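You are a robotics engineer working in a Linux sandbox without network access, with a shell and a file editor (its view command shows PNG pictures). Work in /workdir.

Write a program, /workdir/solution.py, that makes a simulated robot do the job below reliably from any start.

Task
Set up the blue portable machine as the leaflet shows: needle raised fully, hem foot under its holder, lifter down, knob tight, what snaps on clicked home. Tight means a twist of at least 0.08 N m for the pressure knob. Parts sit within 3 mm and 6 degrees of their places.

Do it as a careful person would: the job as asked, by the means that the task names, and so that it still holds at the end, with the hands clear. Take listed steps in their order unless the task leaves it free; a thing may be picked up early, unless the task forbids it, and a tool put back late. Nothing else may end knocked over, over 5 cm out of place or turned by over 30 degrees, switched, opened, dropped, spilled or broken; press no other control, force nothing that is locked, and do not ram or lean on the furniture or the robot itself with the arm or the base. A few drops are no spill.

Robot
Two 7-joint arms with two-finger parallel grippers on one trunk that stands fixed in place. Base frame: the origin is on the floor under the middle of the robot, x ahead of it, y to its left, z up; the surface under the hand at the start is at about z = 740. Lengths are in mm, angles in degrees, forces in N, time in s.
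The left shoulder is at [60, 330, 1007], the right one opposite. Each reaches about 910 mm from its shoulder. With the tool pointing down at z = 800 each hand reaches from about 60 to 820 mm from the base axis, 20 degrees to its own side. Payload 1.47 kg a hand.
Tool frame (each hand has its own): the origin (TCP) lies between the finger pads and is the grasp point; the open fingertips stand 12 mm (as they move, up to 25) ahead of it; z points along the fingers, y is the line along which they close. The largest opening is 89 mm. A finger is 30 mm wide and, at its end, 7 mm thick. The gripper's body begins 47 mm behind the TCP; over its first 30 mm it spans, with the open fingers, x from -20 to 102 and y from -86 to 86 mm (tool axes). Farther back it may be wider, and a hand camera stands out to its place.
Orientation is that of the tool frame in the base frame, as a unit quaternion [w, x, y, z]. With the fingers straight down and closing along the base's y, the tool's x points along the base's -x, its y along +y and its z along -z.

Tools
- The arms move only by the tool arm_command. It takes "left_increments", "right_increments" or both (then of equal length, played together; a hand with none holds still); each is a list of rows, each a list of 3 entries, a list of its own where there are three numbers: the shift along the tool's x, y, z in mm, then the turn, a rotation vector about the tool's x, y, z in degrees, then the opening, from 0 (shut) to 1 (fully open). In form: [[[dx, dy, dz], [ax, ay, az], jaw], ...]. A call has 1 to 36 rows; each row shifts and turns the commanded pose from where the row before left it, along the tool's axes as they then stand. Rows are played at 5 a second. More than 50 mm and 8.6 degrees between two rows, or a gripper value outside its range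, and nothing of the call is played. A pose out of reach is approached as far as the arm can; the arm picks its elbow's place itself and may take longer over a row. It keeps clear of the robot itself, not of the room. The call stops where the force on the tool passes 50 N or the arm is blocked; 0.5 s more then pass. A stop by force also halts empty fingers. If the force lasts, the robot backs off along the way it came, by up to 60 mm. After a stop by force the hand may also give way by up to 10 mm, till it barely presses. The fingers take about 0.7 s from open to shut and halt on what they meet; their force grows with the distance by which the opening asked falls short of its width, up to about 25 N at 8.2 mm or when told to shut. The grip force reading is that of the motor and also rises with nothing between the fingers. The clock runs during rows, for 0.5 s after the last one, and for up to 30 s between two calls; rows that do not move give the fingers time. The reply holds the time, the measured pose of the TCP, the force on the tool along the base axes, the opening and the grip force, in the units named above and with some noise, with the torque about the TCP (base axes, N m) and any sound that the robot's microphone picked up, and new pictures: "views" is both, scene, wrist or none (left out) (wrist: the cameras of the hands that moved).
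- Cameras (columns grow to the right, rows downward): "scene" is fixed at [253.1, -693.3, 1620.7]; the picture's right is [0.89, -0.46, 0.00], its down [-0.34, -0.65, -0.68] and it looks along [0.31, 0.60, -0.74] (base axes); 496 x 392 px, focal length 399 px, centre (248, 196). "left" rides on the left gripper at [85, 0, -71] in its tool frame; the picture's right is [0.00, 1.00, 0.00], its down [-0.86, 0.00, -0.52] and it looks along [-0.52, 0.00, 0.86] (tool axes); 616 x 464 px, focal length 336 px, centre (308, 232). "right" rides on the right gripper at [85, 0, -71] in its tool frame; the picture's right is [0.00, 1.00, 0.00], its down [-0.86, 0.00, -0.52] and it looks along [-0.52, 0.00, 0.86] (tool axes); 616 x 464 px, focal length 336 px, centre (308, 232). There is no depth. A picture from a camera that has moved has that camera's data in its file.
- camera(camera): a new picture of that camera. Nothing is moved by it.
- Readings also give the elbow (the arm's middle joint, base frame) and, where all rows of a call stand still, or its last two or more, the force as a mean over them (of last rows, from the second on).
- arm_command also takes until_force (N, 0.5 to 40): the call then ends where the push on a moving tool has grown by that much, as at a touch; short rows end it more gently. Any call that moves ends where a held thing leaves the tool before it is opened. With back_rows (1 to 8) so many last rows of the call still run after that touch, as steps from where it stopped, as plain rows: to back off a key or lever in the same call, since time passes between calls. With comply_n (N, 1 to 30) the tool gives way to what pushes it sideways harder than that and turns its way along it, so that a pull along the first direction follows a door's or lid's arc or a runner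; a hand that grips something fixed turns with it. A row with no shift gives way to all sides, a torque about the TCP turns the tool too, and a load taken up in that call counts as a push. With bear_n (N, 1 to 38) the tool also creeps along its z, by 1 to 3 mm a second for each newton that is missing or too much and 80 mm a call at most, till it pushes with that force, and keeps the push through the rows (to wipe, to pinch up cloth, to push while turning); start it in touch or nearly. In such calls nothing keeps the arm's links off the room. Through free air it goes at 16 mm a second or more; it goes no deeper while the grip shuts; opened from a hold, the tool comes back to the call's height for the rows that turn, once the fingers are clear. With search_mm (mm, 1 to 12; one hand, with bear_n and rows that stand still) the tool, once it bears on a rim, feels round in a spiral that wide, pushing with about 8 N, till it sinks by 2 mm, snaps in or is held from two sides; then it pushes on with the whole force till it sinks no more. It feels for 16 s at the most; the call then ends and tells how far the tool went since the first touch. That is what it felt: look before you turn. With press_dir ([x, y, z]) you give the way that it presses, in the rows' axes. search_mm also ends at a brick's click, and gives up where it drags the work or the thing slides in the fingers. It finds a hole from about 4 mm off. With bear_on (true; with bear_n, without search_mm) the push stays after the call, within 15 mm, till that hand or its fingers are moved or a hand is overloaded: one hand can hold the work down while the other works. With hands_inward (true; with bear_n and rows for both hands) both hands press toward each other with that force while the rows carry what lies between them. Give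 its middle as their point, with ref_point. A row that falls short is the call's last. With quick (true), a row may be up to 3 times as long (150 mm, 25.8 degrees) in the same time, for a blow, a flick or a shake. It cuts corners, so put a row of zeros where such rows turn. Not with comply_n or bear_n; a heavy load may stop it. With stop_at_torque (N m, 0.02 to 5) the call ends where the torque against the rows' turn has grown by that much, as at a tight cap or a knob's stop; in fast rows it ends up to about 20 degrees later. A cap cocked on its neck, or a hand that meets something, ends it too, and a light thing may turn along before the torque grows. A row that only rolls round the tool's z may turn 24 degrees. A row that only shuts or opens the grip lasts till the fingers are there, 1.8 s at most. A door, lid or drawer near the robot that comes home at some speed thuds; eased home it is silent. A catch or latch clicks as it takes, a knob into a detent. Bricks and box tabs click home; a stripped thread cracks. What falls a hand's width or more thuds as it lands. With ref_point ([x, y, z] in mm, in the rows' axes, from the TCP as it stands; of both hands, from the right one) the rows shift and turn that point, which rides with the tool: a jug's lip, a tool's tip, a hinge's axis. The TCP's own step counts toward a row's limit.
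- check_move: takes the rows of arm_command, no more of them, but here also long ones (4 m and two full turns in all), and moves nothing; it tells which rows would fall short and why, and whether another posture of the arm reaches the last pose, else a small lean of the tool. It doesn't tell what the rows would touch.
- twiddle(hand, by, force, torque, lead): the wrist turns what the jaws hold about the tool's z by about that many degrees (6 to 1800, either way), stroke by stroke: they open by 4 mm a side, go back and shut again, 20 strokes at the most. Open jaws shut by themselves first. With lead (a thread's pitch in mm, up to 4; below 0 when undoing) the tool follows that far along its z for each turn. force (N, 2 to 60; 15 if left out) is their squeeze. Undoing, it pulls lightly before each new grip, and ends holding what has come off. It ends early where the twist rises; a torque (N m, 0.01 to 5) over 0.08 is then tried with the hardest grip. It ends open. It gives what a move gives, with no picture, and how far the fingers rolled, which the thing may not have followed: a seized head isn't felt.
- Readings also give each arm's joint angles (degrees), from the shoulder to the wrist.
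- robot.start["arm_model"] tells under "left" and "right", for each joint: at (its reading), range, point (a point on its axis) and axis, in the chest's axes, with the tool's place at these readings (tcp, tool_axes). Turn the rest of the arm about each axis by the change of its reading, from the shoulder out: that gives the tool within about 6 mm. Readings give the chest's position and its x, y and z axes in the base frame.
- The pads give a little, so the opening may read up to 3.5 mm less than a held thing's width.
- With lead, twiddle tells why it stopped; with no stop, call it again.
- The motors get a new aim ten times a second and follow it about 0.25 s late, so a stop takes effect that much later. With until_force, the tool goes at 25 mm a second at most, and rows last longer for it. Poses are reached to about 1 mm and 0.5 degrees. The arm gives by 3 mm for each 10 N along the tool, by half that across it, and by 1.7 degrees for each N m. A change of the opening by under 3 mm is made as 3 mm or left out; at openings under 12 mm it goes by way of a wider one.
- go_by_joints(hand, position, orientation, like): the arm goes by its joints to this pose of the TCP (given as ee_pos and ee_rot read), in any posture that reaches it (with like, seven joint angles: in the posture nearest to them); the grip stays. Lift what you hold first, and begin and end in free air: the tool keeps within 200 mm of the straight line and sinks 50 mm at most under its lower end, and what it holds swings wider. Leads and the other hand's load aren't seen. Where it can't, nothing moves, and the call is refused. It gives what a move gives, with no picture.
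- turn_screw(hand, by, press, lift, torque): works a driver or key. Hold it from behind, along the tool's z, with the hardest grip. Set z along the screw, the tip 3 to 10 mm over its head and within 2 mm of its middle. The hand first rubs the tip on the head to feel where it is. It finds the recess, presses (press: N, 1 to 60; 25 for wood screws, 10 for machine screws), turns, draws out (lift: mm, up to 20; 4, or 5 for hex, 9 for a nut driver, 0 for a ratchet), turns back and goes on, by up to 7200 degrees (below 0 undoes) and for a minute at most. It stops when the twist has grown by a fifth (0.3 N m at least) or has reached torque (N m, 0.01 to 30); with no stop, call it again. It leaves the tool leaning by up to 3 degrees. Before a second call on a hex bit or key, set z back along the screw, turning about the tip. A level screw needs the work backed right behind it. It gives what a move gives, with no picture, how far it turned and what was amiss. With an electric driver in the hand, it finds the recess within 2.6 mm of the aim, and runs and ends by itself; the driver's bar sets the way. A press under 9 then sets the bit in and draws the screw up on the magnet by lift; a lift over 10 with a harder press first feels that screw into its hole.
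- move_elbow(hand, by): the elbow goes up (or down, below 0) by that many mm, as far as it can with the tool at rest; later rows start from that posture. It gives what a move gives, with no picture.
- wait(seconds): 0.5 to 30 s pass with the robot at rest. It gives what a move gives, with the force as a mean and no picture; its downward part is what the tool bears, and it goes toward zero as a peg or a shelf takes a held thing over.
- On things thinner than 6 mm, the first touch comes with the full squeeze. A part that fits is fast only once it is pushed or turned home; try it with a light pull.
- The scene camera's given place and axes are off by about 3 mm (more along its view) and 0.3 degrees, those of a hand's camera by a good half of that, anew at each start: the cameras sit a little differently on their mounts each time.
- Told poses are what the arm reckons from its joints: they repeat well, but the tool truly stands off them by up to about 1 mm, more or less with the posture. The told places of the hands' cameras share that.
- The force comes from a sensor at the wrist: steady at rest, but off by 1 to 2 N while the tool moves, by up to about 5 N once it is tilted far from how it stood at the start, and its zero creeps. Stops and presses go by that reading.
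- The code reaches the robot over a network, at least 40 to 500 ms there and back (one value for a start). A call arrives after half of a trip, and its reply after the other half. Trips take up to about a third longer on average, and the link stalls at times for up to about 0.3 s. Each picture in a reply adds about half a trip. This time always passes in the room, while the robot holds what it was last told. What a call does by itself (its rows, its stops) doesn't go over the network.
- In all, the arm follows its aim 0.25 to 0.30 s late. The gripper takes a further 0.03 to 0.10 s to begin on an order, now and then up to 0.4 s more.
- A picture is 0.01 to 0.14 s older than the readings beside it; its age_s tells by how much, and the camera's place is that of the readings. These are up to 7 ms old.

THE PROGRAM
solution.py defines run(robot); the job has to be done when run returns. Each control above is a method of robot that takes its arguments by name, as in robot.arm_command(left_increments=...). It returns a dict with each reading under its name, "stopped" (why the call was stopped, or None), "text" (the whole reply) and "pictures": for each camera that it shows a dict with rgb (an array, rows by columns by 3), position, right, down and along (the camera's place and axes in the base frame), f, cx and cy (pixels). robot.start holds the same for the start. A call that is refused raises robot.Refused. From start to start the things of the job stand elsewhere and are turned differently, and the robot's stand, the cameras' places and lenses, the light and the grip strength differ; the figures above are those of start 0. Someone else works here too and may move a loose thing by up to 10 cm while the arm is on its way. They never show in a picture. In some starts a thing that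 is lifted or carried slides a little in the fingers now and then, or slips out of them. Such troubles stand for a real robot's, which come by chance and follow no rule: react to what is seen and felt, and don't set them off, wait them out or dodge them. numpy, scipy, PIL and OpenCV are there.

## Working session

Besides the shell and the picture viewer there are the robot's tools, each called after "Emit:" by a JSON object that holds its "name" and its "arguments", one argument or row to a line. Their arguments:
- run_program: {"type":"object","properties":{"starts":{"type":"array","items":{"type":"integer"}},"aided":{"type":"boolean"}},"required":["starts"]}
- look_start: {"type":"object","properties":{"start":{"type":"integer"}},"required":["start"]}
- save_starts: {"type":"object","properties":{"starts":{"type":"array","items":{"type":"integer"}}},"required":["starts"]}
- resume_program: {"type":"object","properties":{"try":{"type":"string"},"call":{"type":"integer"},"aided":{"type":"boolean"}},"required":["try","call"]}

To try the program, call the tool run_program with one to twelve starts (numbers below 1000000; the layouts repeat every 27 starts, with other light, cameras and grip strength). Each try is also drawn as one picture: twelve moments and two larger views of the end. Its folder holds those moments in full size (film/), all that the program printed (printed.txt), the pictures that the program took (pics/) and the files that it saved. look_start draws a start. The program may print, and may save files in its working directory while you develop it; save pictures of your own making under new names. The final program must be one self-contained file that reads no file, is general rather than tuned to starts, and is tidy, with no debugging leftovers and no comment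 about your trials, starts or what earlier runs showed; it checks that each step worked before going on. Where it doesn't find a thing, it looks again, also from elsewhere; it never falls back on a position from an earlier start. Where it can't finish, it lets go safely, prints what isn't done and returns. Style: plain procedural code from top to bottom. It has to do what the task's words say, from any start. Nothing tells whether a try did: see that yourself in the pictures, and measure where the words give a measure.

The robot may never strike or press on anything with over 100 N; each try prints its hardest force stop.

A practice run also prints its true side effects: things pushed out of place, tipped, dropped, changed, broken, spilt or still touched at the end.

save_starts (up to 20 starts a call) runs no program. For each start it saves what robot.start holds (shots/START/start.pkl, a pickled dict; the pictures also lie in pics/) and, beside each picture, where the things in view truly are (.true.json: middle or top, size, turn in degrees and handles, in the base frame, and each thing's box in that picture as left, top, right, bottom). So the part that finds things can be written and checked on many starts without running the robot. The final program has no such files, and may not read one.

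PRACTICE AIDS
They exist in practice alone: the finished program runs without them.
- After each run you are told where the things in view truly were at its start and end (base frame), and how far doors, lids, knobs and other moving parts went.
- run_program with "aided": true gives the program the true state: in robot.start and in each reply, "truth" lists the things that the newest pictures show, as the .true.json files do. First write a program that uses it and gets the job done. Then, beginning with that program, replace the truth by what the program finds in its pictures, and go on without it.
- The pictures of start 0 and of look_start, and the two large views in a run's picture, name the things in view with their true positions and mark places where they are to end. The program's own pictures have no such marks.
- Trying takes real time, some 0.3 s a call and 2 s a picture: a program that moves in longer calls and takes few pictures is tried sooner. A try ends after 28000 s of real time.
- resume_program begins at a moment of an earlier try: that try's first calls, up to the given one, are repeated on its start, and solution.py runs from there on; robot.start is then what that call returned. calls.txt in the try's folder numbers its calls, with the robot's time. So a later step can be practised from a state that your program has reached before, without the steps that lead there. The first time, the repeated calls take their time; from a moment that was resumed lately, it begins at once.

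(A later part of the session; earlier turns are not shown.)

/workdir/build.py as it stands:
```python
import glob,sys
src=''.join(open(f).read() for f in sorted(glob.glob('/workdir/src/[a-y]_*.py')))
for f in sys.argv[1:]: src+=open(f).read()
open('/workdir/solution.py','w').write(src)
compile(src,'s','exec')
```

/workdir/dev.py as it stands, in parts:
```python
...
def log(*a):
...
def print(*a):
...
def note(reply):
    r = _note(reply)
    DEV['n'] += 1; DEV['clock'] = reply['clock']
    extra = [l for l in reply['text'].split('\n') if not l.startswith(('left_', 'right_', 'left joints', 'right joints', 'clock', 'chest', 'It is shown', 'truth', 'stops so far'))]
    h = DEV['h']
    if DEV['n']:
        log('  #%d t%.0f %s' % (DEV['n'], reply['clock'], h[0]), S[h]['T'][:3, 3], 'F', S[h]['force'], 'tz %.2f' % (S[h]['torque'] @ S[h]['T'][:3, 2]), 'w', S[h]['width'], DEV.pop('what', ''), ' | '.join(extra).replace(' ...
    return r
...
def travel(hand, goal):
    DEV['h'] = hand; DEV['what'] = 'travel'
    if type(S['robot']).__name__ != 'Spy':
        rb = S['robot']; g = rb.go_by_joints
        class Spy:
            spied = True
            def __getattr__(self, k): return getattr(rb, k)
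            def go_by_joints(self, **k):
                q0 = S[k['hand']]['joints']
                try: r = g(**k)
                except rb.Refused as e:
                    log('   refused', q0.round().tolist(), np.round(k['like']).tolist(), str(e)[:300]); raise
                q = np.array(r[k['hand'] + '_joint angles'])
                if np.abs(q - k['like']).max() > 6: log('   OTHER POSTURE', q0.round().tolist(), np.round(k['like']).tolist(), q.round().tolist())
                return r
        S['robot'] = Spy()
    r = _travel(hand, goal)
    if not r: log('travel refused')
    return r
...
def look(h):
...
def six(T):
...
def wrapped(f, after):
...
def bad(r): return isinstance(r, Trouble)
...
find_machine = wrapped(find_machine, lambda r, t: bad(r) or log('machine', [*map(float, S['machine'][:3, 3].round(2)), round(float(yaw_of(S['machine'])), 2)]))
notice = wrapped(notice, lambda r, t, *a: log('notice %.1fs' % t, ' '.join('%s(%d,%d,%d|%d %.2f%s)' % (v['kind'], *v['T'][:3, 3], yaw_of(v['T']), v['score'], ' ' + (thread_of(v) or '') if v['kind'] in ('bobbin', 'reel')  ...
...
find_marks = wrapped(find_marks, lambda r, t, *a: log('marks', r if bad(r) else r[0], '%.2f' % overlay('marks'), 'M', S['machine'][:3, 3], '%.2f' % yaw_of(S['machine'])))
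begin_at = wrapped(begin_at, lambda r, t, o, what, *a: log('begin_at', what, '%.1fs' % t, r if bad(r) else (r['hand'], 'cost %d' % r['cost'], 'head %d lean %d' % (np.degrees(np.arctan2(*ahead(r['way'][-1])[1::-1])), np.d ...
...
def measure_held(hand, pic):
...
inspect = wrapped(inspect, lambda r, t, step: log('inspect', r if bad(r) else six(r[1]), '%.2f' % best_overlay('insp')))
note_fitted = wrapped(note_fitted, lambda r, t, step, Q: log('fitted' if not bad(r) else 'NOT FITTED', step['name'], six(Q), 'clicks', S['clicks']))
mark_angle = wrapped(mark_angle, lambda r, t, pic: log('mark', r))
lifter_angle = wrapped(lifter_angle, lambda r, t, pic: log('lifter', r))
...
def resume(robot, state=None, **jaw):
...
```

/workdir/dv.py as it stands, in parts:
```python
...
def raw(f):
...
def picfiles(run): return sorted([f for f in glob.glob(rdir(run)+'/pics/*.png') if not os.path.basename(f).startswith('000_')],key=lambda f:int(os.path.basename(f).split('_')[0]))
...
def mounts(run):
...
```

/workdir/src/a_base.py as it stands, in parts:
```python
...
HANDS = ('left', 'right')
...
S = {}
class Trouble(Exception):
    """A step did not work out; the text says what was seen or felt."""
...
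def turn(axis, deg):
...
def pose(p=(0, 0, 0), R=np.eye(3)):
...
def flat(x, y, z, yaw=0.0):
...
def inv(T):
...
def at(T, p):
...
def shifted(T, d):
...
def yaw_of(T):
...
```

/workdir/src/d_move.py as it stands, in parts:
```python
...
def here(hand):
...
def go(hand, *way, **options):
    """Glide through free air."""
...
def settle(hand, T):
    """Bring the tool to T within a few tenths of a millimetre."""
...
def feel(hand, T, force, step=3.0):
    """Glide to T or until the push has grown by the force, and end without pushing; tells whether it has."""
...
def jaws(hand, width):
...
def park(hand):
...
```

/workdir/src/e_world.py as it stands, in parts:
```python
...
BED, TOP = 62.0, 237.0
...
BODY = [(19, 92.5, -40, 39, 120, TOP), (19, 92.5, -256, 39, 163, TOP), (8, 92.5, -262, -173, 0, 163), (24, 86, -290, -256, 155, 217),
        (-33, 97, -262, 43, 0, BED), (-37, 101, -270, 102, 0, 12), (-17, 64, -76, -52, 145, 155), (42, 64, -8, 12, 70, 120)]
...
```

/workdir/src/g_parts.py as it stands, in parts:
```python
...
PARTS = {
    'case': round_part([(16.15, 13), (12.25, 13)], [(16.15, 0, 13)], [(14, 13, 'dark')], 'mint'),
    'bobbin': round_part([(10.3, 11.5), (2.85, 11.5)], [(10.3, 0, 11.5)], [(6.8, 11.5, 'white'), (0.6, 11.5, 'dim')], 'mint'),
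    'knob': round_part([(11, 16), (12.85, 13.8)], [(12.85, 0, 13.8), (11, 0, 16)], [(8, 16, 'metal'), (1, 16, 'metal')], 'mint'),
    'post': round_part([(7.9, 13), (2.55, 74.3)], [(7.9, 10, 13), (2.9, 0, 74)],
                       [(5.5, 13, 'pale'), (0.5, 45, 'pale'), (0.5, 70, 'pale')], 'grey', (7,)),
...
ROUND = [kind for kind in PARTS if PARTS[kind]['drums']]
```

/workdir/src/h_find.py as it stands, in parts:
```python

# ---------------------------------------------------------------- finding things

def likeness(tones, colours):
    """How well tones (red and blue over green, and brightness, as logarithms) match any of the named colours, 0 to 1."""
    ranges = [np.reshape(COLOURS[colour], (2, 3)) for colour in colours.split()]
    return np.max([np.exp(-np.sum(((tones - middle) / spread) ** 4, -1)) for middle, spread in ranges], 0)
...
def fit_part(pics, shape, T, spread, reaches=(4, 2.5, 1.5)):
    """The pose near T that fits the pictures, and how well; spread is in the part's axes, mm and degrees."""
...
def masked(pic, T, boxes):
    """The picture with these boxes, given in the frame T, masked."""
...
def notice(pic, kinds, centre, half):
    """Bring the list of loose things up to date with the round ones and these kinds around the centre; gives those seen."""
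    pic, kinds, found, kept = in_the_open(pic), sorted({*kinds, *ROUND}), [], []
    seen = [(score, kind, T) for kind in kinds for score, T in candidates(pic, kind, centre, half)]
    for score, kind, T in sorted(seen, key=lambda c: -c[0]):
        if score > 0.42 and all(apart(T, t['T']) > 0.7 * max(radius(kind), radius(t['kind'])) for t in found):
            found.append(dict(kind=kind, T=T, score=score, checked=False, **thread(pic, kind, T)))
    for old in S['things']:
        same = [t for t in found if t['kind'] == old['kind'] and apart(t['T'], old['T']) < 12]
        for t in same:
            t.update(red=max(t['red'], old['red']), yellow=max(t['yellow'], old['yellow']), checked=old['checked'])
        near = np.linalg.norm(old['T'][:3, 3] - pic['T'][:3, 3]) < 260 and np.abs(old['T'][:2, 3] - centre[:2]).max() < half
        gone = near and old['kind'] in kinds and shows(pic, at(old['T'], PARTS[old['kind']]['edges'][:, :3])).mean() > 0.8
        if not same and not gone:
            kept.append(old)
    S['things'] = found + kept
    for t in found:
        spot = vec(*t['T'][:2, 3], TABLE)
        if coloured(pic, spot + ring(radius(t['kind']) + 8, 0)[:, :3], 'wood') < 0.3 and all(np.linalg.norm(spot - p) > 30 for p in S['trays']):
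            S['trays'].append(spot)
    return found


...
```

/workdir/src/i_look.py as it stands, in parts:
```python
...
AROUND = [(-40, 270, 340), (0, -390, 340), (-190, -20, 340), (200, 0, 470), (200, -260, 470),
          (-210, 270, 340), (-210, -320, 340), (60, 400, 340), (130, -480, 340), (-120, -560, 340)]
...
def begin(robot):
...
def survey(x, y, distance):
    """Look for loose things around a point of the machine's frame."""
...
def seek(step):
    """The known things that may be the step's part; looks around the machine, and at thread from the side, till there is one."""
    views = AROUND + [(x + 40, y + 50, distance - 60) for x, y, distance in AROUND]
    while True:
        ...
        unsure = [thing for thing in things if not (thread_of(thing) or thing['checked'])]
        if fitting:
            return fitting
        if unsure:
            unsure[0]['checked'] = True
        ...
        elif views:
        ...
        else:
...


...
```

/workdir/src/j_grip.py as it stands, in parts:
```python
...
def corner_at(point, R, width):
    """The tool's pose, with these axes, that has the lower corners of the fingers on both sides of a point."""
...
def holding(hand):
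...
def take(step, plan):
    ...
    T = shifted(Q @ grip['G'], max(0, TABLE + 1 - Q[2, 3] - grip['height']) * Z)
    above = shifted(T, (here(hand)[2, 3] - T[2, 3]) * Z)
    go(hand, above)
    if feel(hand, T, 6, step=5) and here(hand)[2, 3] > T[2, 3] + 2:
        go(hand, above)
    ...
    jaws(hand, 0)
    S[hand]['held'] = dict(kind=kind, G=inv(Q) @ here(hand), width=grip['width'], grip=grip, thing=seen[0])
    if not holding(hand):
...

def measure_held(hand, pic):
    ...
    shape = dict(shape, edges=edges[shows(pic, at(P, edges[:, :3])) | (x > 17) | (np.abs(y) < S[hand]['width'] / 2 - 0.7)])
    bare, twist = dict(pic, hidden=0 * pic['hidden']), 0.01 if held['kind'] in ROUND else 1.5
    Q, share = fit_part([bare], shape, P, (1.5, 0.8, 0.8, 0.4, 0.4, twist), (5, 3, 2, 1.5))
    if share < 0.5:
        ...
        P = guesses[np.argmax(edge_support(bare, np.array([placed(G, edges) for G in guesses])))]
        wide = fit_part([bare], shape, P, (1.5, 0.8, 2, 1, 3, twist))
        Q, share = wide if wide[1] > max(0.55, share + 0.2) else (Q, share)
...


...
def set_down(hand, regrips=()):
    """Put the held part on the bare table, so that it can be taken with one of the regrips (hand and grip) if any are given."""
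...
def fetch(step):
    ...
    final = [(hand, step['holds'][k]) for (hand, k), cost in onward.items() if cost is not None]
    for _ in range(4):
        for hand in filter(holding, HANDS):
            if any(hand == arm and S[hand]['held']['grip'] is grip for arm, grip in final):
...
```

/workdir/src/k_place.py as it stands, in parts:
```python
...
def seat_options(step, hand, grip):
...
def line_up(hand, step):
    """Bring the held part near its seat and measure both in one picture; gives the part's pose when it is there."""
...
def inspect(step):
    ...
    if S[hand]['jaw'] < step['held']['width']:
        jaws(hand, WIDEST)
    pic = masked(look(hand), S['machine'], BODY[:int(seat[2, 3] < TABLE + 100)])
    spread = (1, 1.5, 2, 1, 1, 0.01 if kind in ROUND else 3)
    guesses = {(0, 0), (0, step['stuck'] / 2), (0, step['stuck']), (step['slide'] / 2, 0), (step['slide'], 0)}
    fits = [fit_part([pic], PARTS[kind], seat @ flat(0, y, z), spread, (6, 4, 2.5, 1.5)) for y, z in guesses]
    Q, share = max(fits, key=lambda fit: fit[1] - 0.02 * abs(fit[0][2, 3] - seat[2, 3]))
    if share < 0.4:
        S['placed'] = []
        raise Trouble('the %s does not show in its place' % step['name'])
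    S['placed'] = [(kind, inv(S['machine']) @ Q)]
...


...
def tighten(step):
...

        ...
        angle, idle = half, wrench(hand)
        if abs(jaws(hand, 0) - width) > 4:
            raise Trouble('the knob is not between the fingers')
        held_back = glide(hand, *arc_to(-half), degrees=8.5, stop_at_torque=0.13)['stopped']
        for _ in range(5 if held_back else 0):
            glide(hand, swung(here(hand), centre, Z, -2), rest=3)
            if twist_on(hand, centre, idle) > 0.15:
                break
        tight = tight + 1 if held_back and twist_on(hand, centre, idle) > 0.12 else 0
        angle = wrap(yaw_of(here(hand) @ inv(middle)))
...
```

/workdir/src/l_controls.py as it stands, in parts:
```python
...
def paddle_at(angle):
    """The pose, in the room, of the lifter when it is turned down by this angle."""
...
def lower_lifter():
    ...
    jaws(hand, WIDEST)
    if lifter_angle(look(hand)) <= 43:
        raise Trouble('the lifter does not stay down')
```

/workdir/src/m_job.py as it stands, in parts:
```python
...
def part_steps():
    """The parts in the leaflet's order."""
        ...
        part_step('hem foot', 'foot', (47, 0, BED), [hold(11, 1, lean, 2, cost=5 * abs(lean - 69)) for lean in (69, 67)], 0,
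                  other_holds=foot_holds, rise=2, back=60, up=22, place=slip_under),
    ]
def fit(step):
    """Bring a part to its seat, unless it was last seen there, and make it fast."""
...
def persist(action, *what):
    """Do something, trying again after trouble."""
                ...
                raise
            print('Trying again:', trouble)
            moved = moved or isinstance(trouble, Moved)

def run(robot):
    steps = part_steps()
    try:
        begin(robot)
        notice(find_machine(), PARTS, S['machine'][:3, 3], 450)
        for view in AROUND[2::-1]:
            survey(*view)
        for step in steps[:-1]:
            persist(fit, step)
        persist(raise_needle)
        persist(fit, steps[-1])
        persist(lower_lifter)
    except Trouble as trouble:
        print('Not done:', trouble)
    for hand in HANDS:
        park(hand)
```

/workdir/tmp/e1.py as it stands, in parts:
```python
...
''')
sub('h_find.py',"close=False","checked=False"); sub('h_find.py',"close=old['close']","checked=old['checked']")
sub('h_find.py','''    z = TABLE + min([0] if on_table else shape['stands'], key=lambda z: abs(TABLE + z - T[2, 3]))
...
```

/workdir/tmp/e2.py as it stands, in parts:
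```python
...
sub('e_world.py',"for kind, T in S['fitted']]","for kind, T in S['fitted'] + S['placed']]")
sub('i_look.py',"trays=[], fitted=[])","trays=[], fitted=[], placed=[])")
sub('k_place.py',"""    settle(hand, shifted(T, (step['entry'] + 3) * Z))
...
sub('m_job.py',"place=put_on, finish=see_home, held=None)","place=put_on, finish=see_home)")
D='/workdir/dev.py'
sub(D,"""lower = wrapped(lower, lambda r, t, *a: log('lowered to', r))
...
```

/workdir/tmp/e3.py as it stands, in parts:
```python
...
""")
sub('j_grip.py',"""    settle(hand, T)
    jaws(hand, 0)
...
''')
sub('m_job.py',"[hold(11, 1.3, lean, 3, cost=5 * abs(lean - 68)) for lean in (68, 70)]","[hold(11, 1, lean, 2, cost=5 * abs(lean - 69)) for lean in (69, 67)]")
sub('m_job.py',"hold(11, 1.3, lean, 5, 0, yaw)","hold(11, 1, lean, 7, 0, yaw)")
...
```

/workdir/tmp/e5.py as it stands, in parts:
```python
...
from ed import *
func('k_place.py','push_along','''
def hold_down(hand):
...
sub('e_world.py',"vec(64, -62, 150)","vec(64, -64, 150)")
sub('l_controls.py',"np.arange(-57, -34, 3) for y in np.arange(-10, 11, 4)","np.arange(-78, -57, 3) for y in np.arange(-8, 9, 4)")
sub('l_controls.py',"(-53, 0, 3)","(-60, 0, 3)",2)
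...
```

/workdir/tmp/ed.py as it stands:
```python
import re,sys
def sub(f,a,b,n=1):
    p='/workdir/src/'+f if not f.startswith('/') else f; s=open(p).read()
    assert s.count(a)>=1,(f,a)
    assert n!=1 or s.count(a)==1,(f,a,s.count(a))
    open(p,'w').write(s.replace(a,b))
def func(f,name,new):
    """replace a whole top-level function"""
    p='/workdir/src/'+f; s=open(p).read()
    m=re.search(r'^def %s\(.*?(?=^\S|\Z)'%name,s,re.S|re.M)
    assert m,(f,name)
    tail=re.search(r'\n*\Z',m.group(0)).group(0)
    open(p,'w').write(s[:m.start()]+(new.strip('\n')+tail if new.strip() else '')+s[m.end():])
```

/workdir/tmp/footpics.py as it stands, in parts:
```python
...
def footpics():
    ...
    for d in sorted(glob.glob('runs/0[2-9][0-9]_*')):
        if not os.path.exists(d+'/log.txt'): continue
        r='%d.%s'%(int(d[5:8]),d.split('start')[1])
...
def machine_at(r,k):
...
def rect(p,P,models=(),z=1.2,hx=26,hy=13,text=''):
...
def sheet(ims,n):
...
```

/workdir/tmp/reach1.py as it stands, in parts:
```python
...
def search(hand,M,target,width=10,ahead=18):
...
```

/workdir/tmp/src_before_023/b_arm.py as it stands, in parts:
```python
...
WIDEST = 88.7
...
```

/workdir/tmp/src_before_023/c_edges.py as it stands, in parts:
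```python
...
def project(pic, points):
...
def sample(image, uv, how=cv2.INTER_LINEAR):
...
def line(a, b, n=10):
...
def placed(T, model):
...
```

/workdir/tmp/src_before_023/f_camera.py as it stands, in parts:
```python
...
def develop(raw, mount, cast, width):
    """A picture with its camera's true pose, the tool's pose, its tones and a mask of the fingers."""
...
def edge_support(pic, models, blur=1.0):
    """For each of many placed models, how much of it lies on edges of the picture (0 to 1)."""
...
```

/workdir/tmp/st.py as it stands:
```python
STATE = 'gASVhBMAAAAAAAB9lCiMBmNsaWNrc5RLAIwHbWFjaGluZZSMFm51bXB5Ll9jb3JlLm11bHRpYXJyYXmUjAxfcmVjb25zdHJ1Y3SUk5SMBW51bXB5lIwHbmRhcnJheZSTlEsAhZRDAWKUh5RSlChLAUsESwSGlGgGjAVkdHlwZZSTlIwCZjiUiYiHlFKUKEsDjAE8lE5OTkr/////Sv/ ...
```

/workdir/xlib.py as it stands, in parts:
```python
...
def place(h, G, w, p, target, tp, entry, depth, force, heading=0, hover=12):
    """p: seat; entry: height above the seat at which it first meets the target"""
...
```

View /workdir/tmp/o.png

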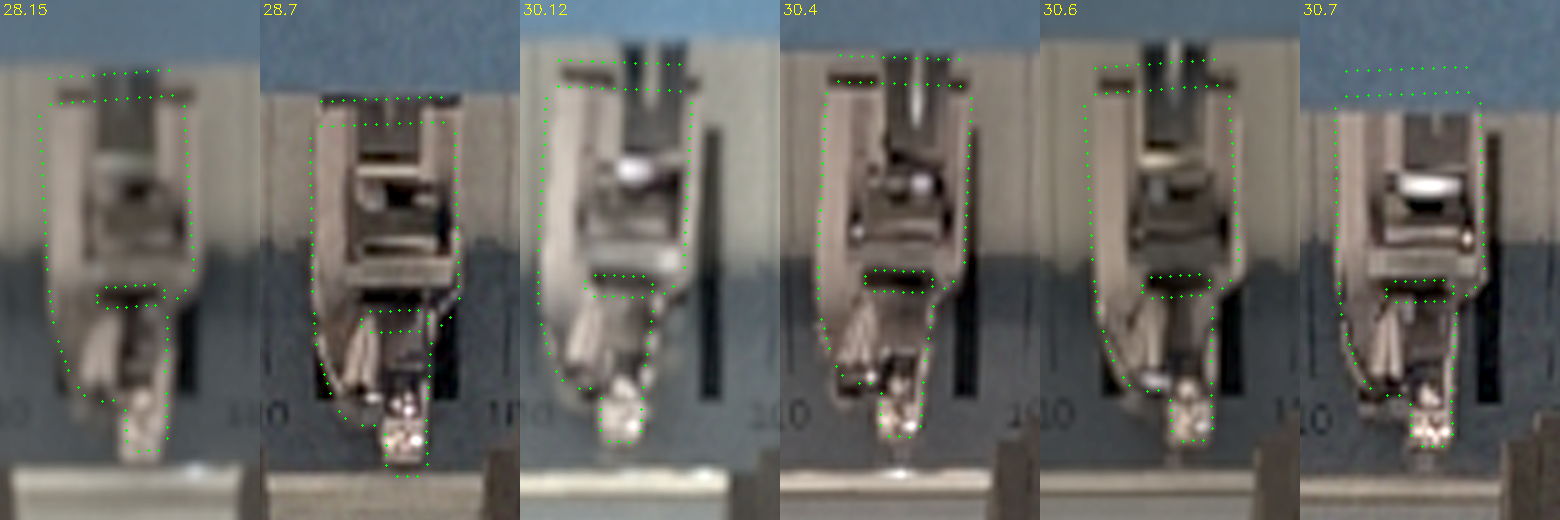

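```bash
cd /workdir && python3 - <<'E'
import sys; sys.path.insert(0,'tmp')
from ed import *
# nominal grip
sub('j_grip.py',"""    above = shifted(T, (here(hand)[2, 3] - T[2, 3]) * Z)
    go(hand, above)
""","""    G, above = inv(Q) @ T, shifted(T, (here(hand)[2, 3] - T[2, 3]) * Z)
    go(hand, above)
""")
sub('j_grip.py',"dict(kind=kind, G=inv(Q) @ here(hand), width","dict(kind=kind, G=G, width")
sub('j_grip.py',"""    bare, twist = dict(pic, hidden=0 * pic['hidden']), 0.01 if held['kind'] in ROUND else 1.5
    Q, share = fit_part([bare], shape, P, (1.5, 0.8, 0.8, 0.4, 0.4, twist), (5, 3, 2, 1.5))""",
"""    bare = dict(pic, hidden=0 * pic['hidden'])
    aside, twist = (0.01, 0.01) if held['kind'] == 'foot' else (0.8, 0.01 if held['kind'] in ROUND else 1.5)
    Q, share = fit_part([bare], shape, P, (1.5, aside, 0.8, 0.4, 0.4, twist), (5, 3, 2, 1.5))""")
sub('j_grip.py',"(1.5, 0.8, 2, 1, 3, twist)","(1.5, aside, 2, 1, 3, twist)")
sub('j_grip.py',"""    for _ in range(4):
        for hand in filter(holding, HANDS):""","""    if not final:
        survey(-120, 0, 250)
        raise Trouble('the way to the place of the %s is not clear' % step['name'])
    for _ in range(4):
        for hand in filter(holding, HANDS):""")
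# ghosts
sub('h_find.py',"""        near = np.linalg.norm(old['T'][:3, 3] - pic['T'][:3, 3]) < 260 and np.abs(old['T'][:2, 3] - centre[:2]).max() < half
""","""        near = np.linalg.norm(old['T'][:3, 3] - pic['T'][:3, 3]) < (260 if old['score'] > SURE else 480)
        near = near and np.abs(old['T'][:2, 3] - centre[:2]).max() < half
""")
sub('h_find.py',"# ---------------------------------------------------------------- finding things\n","# ---------------------------------------------------------------- finding things\n\nSURE = 0.55\n\n")
sub('i_look.py',"""        if fitting:
            return fitting
""","""        if any(thing['score'] > SURE or len(views) <= len(AROUND) for thing in fitting):
            return fitting
""")
# foot
func('k_place.py','inspect','''
def look_at_seat(step):
    """Gives the hand that left a part at its seat, and its picture of that place."""
    hand = step['plan']['hand']
    options = [o for o in seat_options(step, hand, step['held']) if abs(o['yaw'] - step['plan']['yaw']) < 6]
    begin_at(options, 'the place of the ' + step['name'], False)
    if S[hand]['jaw'] < step['held']['width']:
        jaws(hand, WIDEST)
    return hand, masked(look(hand), S['machine'], BODY[:int(step['seat'][2, 3] < 100)])


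def inspect(step):
    """Look at a part that was left at its seat; gives the hand that did, and the part's pose in the seat's frame."""
    hand, pic = look_at_seat(step)
    kind, seat = step['kind'], S['machine'] @ step['seat']
    spread = (1, 1.5, 2, 1, 1, 0.01 if kind in ROUND else 3)
    guesses = {(0, 0), (0, step['stuck'] / 2), (0, step['stuck']), (step['slide'] / 2, 0), (step['slide'], 0)}
    fits = [fit_part([pic], PARTS[kind], seat @ flat(0, y, z), spread, (6, 4, 2.5, 1.5)) for y, z in guesses]
    Q, share = max(fits, key=lambda fit: fit[1] - 0.02 * abs(fit[0][2, 3] - seat[2, 3]))
    if share < 0.4:
        S['placed'] = []
        raise Trouble('the %s does not show in its place' % step['name'])
    S['placed'] = [(kind, inv(S['machine']) @ Q)]
    return hand, inv(seat) @ Q
''')
func('k_place.py','slip_under','''
def reach_under(hand, T):
    """Slide the fingers along the needle plate to T, under the machine's head."""
    forward = S['machine'][:3, 0]
    go(hand, shifted(T, -12 * forward), step=8, rest=1)
    settle(hand, shifted(T, -12 * forward))
    feel(hand, T, 3, step=1.5)
    if (T[:3, 3] - here(hand)[:3, 3]) @ forward > 2:
        raise Trouble('something is in the way under the holder')


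def leave_foot(hand, step):
    jaws(hand, step['held']['width'] + 4)
    S[hand]['held'] = None
    T, forward, way = here(hand), S['machine'][:3, 0], S[hand]['way']
    go(hand, shifted(T, 3 * Z - 3 * forward), shifted(T, 4 * Z - 15 * forward), way[1], step=5)
    go(hand, way[0])


def before_holder(hand, step):
    """Go to where the tool waits before the holder; gives its pose at the seat, which has the foot's heel a little raised."""
    seat, G = S['machine'] @ step['seat'], step['held']['G']
    S[hand]['way'] = [here(hand), shifted(seat @ G, 7 * Z - 32 * seat[:3, 0])]
    go(hand, S[hand]['way'][1], rest=1)
    if S[hand]['held']:
        find_marks(measure_held(hand, look(hand)), step['seat'][:3, 3])
    return S['machine'] @ step['seat'] @ pose(2.5 * Z, turn(Y, -5)) @ step['held']['G']


def slip_under(hand, step):
    """Slide the foot, toe to the front, along the needle plate till it is under its holder, and leave it there."""
    line_up(hand, step)
    reach_under(hand, before_holder(hand, step))
    S['placed'] = [('foot', step['seat'])]
    feel(hand, shifted(here(hand), -1.5 * Z), 3, step=1.5)
    leave_foot(hand, step)


def foot_offset(pic, seat):
    """The foot's pose in its seat's frame. It mirrors its surroundings, so its whole outline is sought on a grid."""
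    grid = np.array([(x, y, 0, yaw) for x in np.arange(-10, 4.1, 0.5) for y in np.arange(-5, 5.1, 0.5) for yaw in range(-12, 13, 2)])
    support = edge_support(pic, np.array([placed(seat @ flat(*g), PARTS['foot']['edges']) for g in grid]), 0.7)
    best = np.argmax(support - np.abs(grid) @ (0.015, 0.005, 0, 0.012))
    if support[best] < 0.3:
        S['placed'] = []
        raise Trouble('the foot does not show in its place')
    return flat(*grid[best])


def set_straight(step):
    """Check the foot under its holder; while it lies off, pinch it where it lies and slide it to its place."""
    for tries_left in (2, 1, 0):
        hand, pic = look_at_seat(step)
        D = foot_offset(pic, S['machine'] @ step['seat'])
        if not tries_left or (abs(D[0, 3]) < 2.4 and abs(D[1, 3]) < 1.4 and abs(yaw_of(D)) < 5):
            break
        S[hand]['jaw'] = step['held']['width'] + 7
        T = shifted(before_holder(hand, step), -1.5 * Z)
        reach_under(hand, shifted(T, S['machine'][:3, :3] @ (min(D[0, 3], 0), D[1, 3] / 2, 0)))
        jaws(hand, 0)
        feel(hand, T, 3, step=1.5)
        leave_foot(hand, step)
    note_fitted(step, D)
''')
sub('m_job.py',"place=slip_under)","place=slip_under, finish=set_straight)")
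sub('l_controls.py',"""    jaws(hand, WIDEST)
    if lifter_angle(look(hand)) > 43:
        return
    jaws(hand, 0)
    go(hand, plan['way'][1], step=10)
    for angle in range(0, 49, 8):
        if feel(hand, corner_at(at(paddle_at(angle), (-60, 0, 3)), R, 0), 15):
            break
""","""    jaws(hand, 0)
    go(hand, plan['way'][1], step=10)
    for angle in range(0, 49, 8):
        T = corner_at(at(paddle_at(angle), (-60, 0, 3)), R, 0)
        if feel(hand, T, 15):
            break
    blocked = angle < 48 or np.linalg.norm(here(hand)[:3, 3] - T[:3, 3]) > 5
""")
sub('l_controls.py',"""    if lifter_angle(look(hand)) <= 43:
        raise Trouble('the lifter does not stay down')""","""    if blocked or lifter_angle(look(hand)) < 35:
        raise Trouble('the lifter does not go all the way down')""")
func('m_job.py','run','''
def run(robot):
    *steps, foot = part_steps()
    todo = [(step['name'], fit, step) for step in steps] + [('needle', raise_needle), (foot['name'], fit, foot), ('lifter', lower_lifter)]
    try:
        begin(robot)
        notice(find_machine(), PARTS, S['machine'][:3, 3], 450)
        for view in AROUND[2::-1]:
            survey(*view)
        while todo:
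            persist(*todo[0][1:])
            todo.pop(0)
    except Trouble as trouble:
        print('Giving up: %s. Not done: %s.' % (trouble, ', '.join(job[0] for job in todo)))
    for hand in HANDS:
        try:
            if holding(hand):
                set_down(hand)
            park(hand)
        except Trouble as trouble:
            print('While clearing the hands:', trouble)
''')
sub('/workdir/dev.py',"note_fitted = wrapped(","foot_offset = wrapped(foot_offset, lambda r, t, *a: log('foot offset', r if bad(r) else six(r)))\nnote_fitted = wrapped(")
E
cat > x8.py <<'E'
def run(robot):
    resume(robot, STATE, right=15)
    step = part_steps()[-1]
    S['things'] = []; S['placed'] = [('foot', step['seat'])]
    S['machine'] = flat(593.5, 34.9, 740.1, 0.03)
    g = step['holds'][0]
    step.update(plan=dict(hand='right', yaw=0), held=dict(g, kind='foot'), clicks=0)
    try:
        persist(fit, step)
        persist(lower_lifter)
    except Exception: print(traceback.format_exc())
E
python3 rs.py 30.12 1015 x8.py; grep -n "^105[3-7]\|^ *105[3-7]" runs/030_start12/calls.txt | cut -c1-150
```

```text
1053:1053 1577.0 s arm_command
1054:1054 1578.0 s arm_command
1055:1055 1578.9 s arm_command
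1056:1056 1579.0 s camera
1057:1057 1581.0 s go_by_joints
```

Emit:
{"name": "resume_program", "arguments": {
  "try": "runs/030_start12",
  "call": 1056
}}

```text
start 12: the program ran to its end; ended at 1615 s after 33 calls; force stops 0; side effects: none; picture: runs/031_start12/film.png
truly, at the start (base frame, mm): bobbin case middle [600.0, 289.0, 750.0], turned -88.0 degrees; wound bobbin middle [592.0, 218.0, 750.0], turned -88.0 degrees; bed extension middle [445.0, -29.0, 765.0], turned 114.0 degrees; rolled hem foot middle [524.0, 287.0, 758.0], turned -88.0 degrees; spool felt middle [600.0, -366.0, 754.0], turned -92.0 degrees; cotton reel middle [725.0, -371.0, 765.0], turned -92.0 degrees; spool felt middle [597.0, -431.0, 754.0], turned -92.0 degrees; cotton reel middle [722.0, -436.0, 765.0], turned -92.0 degrees; hook cover middle [423.0, 200.0, 746.0], turned -123.0 degrees; unwound bobbin middle [532.0, 216.0, 750.0], turned -88.0 degrees; pressure knob middle [645.0, 203.0, 752.0], turned -88.0 degrees; spool post middle [785.0, -373.0, 784.0], turned -92.0 degrees; spool cap middle [662.0, -368.0, 751.0], turned -92.0 degrees; spool post middle [783.0, -423.0, 784.0], turned -92.0 degrees; spool cap middle [659.0, -433.0, 751.0], turned -92.0 degrees; foot lifter middle [611.0, -27.0, 890.0], turned to 0.1 degrees (shut 0.0, open 50.0)
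truly, at the end (base frame, mm): bed extension middle [626.0, 106.0, 777.0], turned -90.0 degrees; spool felt middle [649.0, -83.0, 995.0], turned -84.0 degrees; cotton reel middle [650.0, -83.0, 1019.0], turned -104.0 degrees; spool felt middle [649.0, -137.0, 995.0], turned -42.0 degrees; cotton reel middle [649.0, -138.0, 1018.0], turned -55.0 degrees; hook cover middle [592.0, 35.0, 804.0], turned -90.0 degrees; unwound bobbin middle [643.0, -185.0, 986.0], turned -148.0 degrees; pressure knob middle [649.0, 39.0, 988.0], turned -72.0 degrees; spool post middle [649.0, -137.0, 1017.0], turned -50.0 degrees; spool cap middle [649.0, -137.0, 1047.0], turned -65.0 degrees; spool post middle [649.0, -83.0, 1018.0], turned -71.0 degrees; foot lifter middle [627.0, -26.0, 855.0], turned to 49.9 degrees (shut 0.0, open 50.0); portable machine middle [626.0, -46.0, 866.0], turned -90.0 degrees; foot holder middle [650.0, 36.0, 832.0], slid to 9.0 (shut 0.0, open 9.0); balance wheel middle [648.0, -239.0, 926.0], turned to 101.0 degrees (shut 0.0, open 200.0); hook parts tray middle [611.0, 254.0, 748.0], turned -88.0 degrees
truly, parts that move: foot lifter turns from 0 (shut) to 50 (open) degrees: 0.1 at the start, 0.1 to 49.9 on the way, 49.9 at the end; balance wheel turns from 0 (shut) to 200 (open) degrees: -0 at the start, -0 to 111.2 on the way, 101 at the end; needle rod slides from -1 (shut) to 21 (open) mm: -0 at the start, -0 to 20 on the way, 20 at the end; foot holder slides from 0 (shut) to 9 (open) mm: 0.1 at the start, 0 to 9 on the way, 9 at the end
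```

```bash
cd /workdir; python3 lg.py 31.12 0 99 | cut -c1-140 | head -40; python3 build.py dev.py
```

```text
===== fit hem foot call 0 t 1569 cpu 1
 #1 t1570 r [564.1 35.1 849.4] F [-0.8 0.1 0.3] tz -0.04 w 14.8 travel 
begin_at the place of the hem foot 0.1s ('right', 'cost 71', 'head 0 lean 69', [61, 50, -4, 107, 69, -56, -22])
 #2 t1571 r [564.3 34.9 849.6] F [-0.8 0.1 0.4] tz -0.03 w 14.8 
 #3 P0 picture right w 14.8
foot offset [-4. -1. 0. 0. 0. 0.]
 #4 t1572 r [591.7 34.4 833.5] F [-0.7 0.3 0.4] tz -0.02 w 18 
 #5 t1574 r [606.4 34.7 826.] F [-0.7 0.3 0.2] tz -0.02 w 18 
 #6 t1575 r [606.1 34.4 825.2] F [-0.5 0.6 0.1] tz -0.01 w 18 
 #7 t1577 r [618.3 34.4 825.1] F [-0.3 0.2 0.4] tz -0.02 w 18 until_force=3 
 #8 t1579 r [618.2 34.9 825.3] F [-0.2 1.4 0.9] tz -0.02 w 6 
 #9 t1580 r [618.2 34.9 825.3] F [-0.5 1.1 0.6] tz -0.02 w 6 until_force=3 stopped in row 3 (right hand): touch
 #10 t1581 r [618.2 34.3 825.5] F [-0.4 0.3 0.7] tz -0.02 w 14.8 
 #11 t1583 r [592.1 35. 833.] F [-0.4 0.1 0.4] tz -0.02 w 14.8 
 #12 t1584 r [564.1 35.5 849.6] F [-0.5 0.1 -0.1] tz -0.02 w 14.8 
begin_at the place of the hem foot 0.1s ('right', 'cost 71', 'head 0 lean 69', [61, 50, -4, 106, 70, -56, -22])
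 #13 t1585 r [564.5 35.5 849.6] F [-0.4 0. -0.1] tz -0.03 w 14.8 
 #14 P1 picture right w 14.8
foot offset [-1.5 -1. 0. 0. 0. 0.]
fitted hem foot [-1.5 -1. 0. 0. 0. 0.] clicks 6
===== lower_lifter call 14 t 1585 cpu 3
 #15 t1588 r [491.2 -16.8 889.5] F [-0.5 0. 0.1] tz -0.02 w 14.8 travel 
 #16 t1590 r [543.7 -44.9 1098.5] F [-0.6 -0.1 0.3] tz -0.01 w 14.8 
 #17 t1592 r [350. -317.7 1169.7] F [-0.3 0.4 -0.1] tz -0.01 w 14.8 
 #18 t1593 r [439.7 -313.9 1129.7] F [-0.4 0.5 0.6] tz -0.03 w 14.8 
 #19 t1595 l [499.2 274.1 1003.6] F [-0.9 0.6 -0.6] tz -0.01 w 88.8 travel 
 #20 t1598 l [503.5 -29.4 915.4] F [-0.7 1.1 -1.2] tz -0.04 w 88.8 
begin_at the lifter 0.7s ('left', 'cost 94', 'head 0 lean 92', [37, 26, 24, 131, -123, 87, 154])
 #21 t1599 l [504. -28.7 915.4] F [-0.7 1.2 -1.4] tz -0.03 w 0 
 #22 t1601 l [574.1 -29.7 915.7] F [-0.7 1.4 -1.8] tz -0.04 w 0 
 #23 t1602 l [572.8 -29.6 907.2] F [-0.7 1. -1.1] tz -0.04 w 0 until_force=15 
 #24 t1604 l [572.9 -28.5 899.2] F [-0.9 1.1 -1.] tz -0.05 w 0 until_force=15 
 #25 t1605 l [574.6 -28.9 890.4] F [-0.8 1. -1.4] tz -0.03 w 0 until_force=15 
 #26 t1606 l [575.9 -29. 883.] F [-0.6 1.4 -0.8] tz -0.03 w 0 until_force=15 
 #27 t1607 l [580.4 -29.1 874.6] F [-0.8 1.1 -1.4] tz -0.03 w 0 until_force=15 heard: click
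 #28 t1609 l [584.7 -29.7 868.2] F [-0.8 1.2 -1.5] tz -0.04 w 0 until_force=15 
 #29 t1610 l [590.2 -28.1 861.5] F [-0.8 1.4 -1.5] tz -0.05 w 0 until_force=15 
 #30 t1613 l [504.1 -28.5 915.3] F [-0.7 1.5 -1.5] tz -0.03 w 0 
 #31 t1614 l [504.3 -29.1 915.1] F [-1. 1. -1.6] tz -0.03 w 88.8 
 #32 t1615 l [504.3 -29.2 915.1] F [-0.8 0.9 -1.6] tz -0.04 w 88.8 
```

```bash
cd /workdir && python3 - <<'E'
exec(open('tmp/footpics.py').read())
ims=[]
m=mounts('30.12')
for f in picfiles('31.12')[-3:]:
    print(f)
    h='left' if 'left' in os.path.basename(f) else 'right'
    p=develop(raw(f),m[h],np.zeros(3),15)
    P=flat(593.5, 34.9, 740.1, 0.03)@flat(47,0,BED)
    ims.append(rect(p,P,[placed(P,PARTS['foot']['edges'])],hx=30,hy=20))
sheet(ims,3)
E
```

```text
/workdir/runs/031_start12/pics/1121_right.png
/workdir/runs/031_start12/pics/1132_right.png
/workdir/runs/031_start12/pics/1152_left.png
```

View /workdir/tmp/o.png

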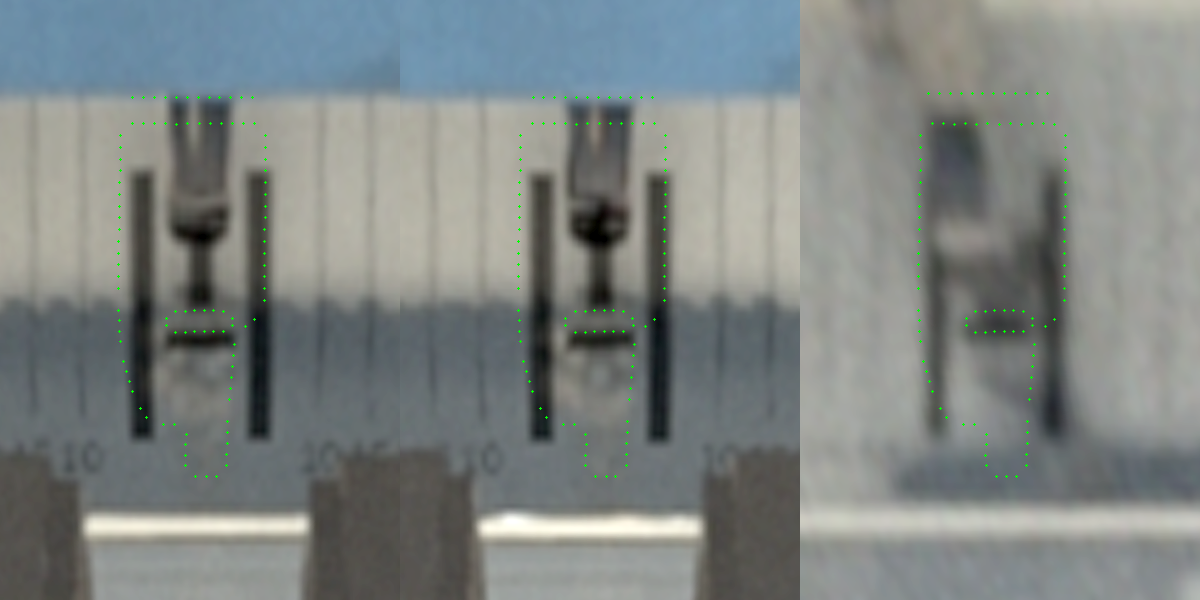

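```bash
cd /workdir && python3 - <<'E'
exec(open('tmp/footpics.py').read())
m=mounts('30.12')
L=[]
for f in picfiles('31.12')[-3:-1]:
    L.append(('none',develop(raw(f),m['right'],np.zeros(3),15),flat(592.2, 34.9, 740.1, 0.03)))
for o in footpics():
    if o[2]=='inspect': L.append((o[0],pic(o[0],o[1]),machine_at(o[0],o[1])))
for r,p,M in L:
    out=[]
    for y in (5.9,-5.9):
        b=lambda yy: sample(p['tone'],project(p,at(M,line((34,yy,BED),(61,yy,BED),27)[:,:3])))[:,2]
        d=np.min([b(y+k) for k in (-0.5,0,0.5)],0)-b(np.sign(y)*12.5)
        out.append((np.percentile(d,[20,50,80]),round(np.mean(d<-0.3),2)))
    P=M@flat(47,0,BED)
    grid = np.array([(x, y, 0, yaw) for x in np.arange(-10, 4.1, 0.5) for y in np.arange(-5, 5.1, 0.5) for yaw in range(-12, 13, 2)])
    support = edge_support(masked(p,M,BODY[:1]), np.array([placed(P @ flat(*g), PARTS['foot']['edges']) for g in grid]), 0.7)
    best = np.argmax(support - np.abs(grid) @ (0.015, 0.005, 0, 0.012))
    print(r,out,grid[best],round(support[best],2))
E
```

```text
none [(array([-1.22, -1.11, -1.07]), np.float64(1.0)), (array([-1.34, -1.09, -1.03]), np.float64(0.96))] [-2.5 -1.   0.   0. ] 0.53
none [(array([-1.2 , -1.06, -1.02]), np.float64(1.0)), (array([-1.31, -1.12, -1.06]), np.float64(1.0))] [-3. -1.  0.  0.] 0.53
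28.15 [(array([0.  , 0.06, 0.44]), np.float64(0.04)), (array([-1.42, -0.35, -0.09]), np.float64(0.52))] [-1.5 -0.5  0.   0. ] 0.42
28.7 [(array([0.12, 0.2 , 0.44]), np.float64(0.04)), (array([-1.78, -0.82, -0.1 ]), np.float64(0.63))] [-2.  -0.5  0.   0. ] 0.46
30.12 [(array([-0.29, -0.05,  0.71]), np.float64(0.22)), (array([-1.35, -1.23, -1.09]), np.float64(1.0))] [-0.5  3.   0.  -2. ] 0.57
30.4 [(array([-0.25, -0.11,  0.72]), np.float64(0.19)), (array([-1.6 , -1.02, -0.74]), np.float64(1.0))] [0. 1. 0. 0.] 0.57
30.6 [(array([0.08, 0.2 , 0.67]), np.float64(0.11)), (array([-1.65, -0.74, -0.13]), np.float64(0.63))] [-0.5 -1.   0.   2. ] 0.56
30.7 [(array([-0.4 ,  0.24,  0.52]), np.float64(0.26)), (array([-1.72, -1.11, -1.  ]), np.float64(1.0))] [-1.  1.  0.  2.] 0.52
```

```bash
cd /workdir && python3 - <<'E'
import sys; sys.path.insert(0,'tmp')
from ed import *
sub('k_place.py','''def foot_offset(pic, seat):''','''def slots_bare(pic):
    """Whether both feed slots show dark all along, as they do when no foot lies on them."""
    def shade(y):
        return sample(pic['tone'], project(pic, at(S['machine'], line((34, y, BED), (61, y, BED), 27)[:, :3])))[:, 2]

    return all(np.mean(np.min([shade(s * y) for y in (5.4, 5.9, 6.4)], 0) < shade(s * 12.5) - 0.5) > 0.8 for s in (1, -1))


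def foot_offset(pic, seat):''')
sub('k_place.py',"    if support[best] < 0.3:","    if support[best] < 0.3 or slots_bare(pic):")
sub('k_place.py',"""        jaws(hand, 0)
        feel(hand, T, 3, step=1.5)
""","""        if abs(jaws(hand, 0) - step['held']['width']) < 3:
            feel(hand, T, 3, step=1.5)
""")
E
cat > sm.py <<'E'
"""python3 sm.py 32 [starts] - one line for each step that was not plain"""
import sys,re,glob
for d in sorted(glob.glob('runs/%03d_start*'%int(sys.argv[1])),key=lambda d:int(d.split('start')[1])):
    n=d.split('start')[1]
    if sys.argv[2:] and n not in sys.argv[2:]: continue
    print('--',n)
    L=open(d+'/log.txt').read()
    for sec in L.split('=====')[1:]:
        ls=sec.split('\n'); head=re.sub(r' cpu.*|fit |call ','',ls[0]).strip(); out=[]; c=0
        for l in ls[1:]:
            m=re.match(r'  #(\d+)',l)
            if m: c=int(m.group(1))
            l=re.sub(' +',' ',l).replace('[ ','[')
            if l.startswith('!!'): out.append('%d %s'%(c,l[3:].replace('Trying again: ','').replace('; the commanded pose is now the measured one','')[:110]))
            elif m and re.search('blocked|leant|passed|thud|crack',l): out.append('%d %s'%(c,re.sub(r'.* w \S+','',l)[:80]))
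            elif l.startswith('foot offset'): out.append(l[12:])
            elif l.startswith('begin_at a bare'): out.append('%d regrip'%c)
            elif l.startswith('travel refused'): out.append('%d noroute'%c)
        if out or 'END' in head: print(' ',head,'|',' | '.join(out))
E
python3 build.py dev.py
```

```text
(no output)
```

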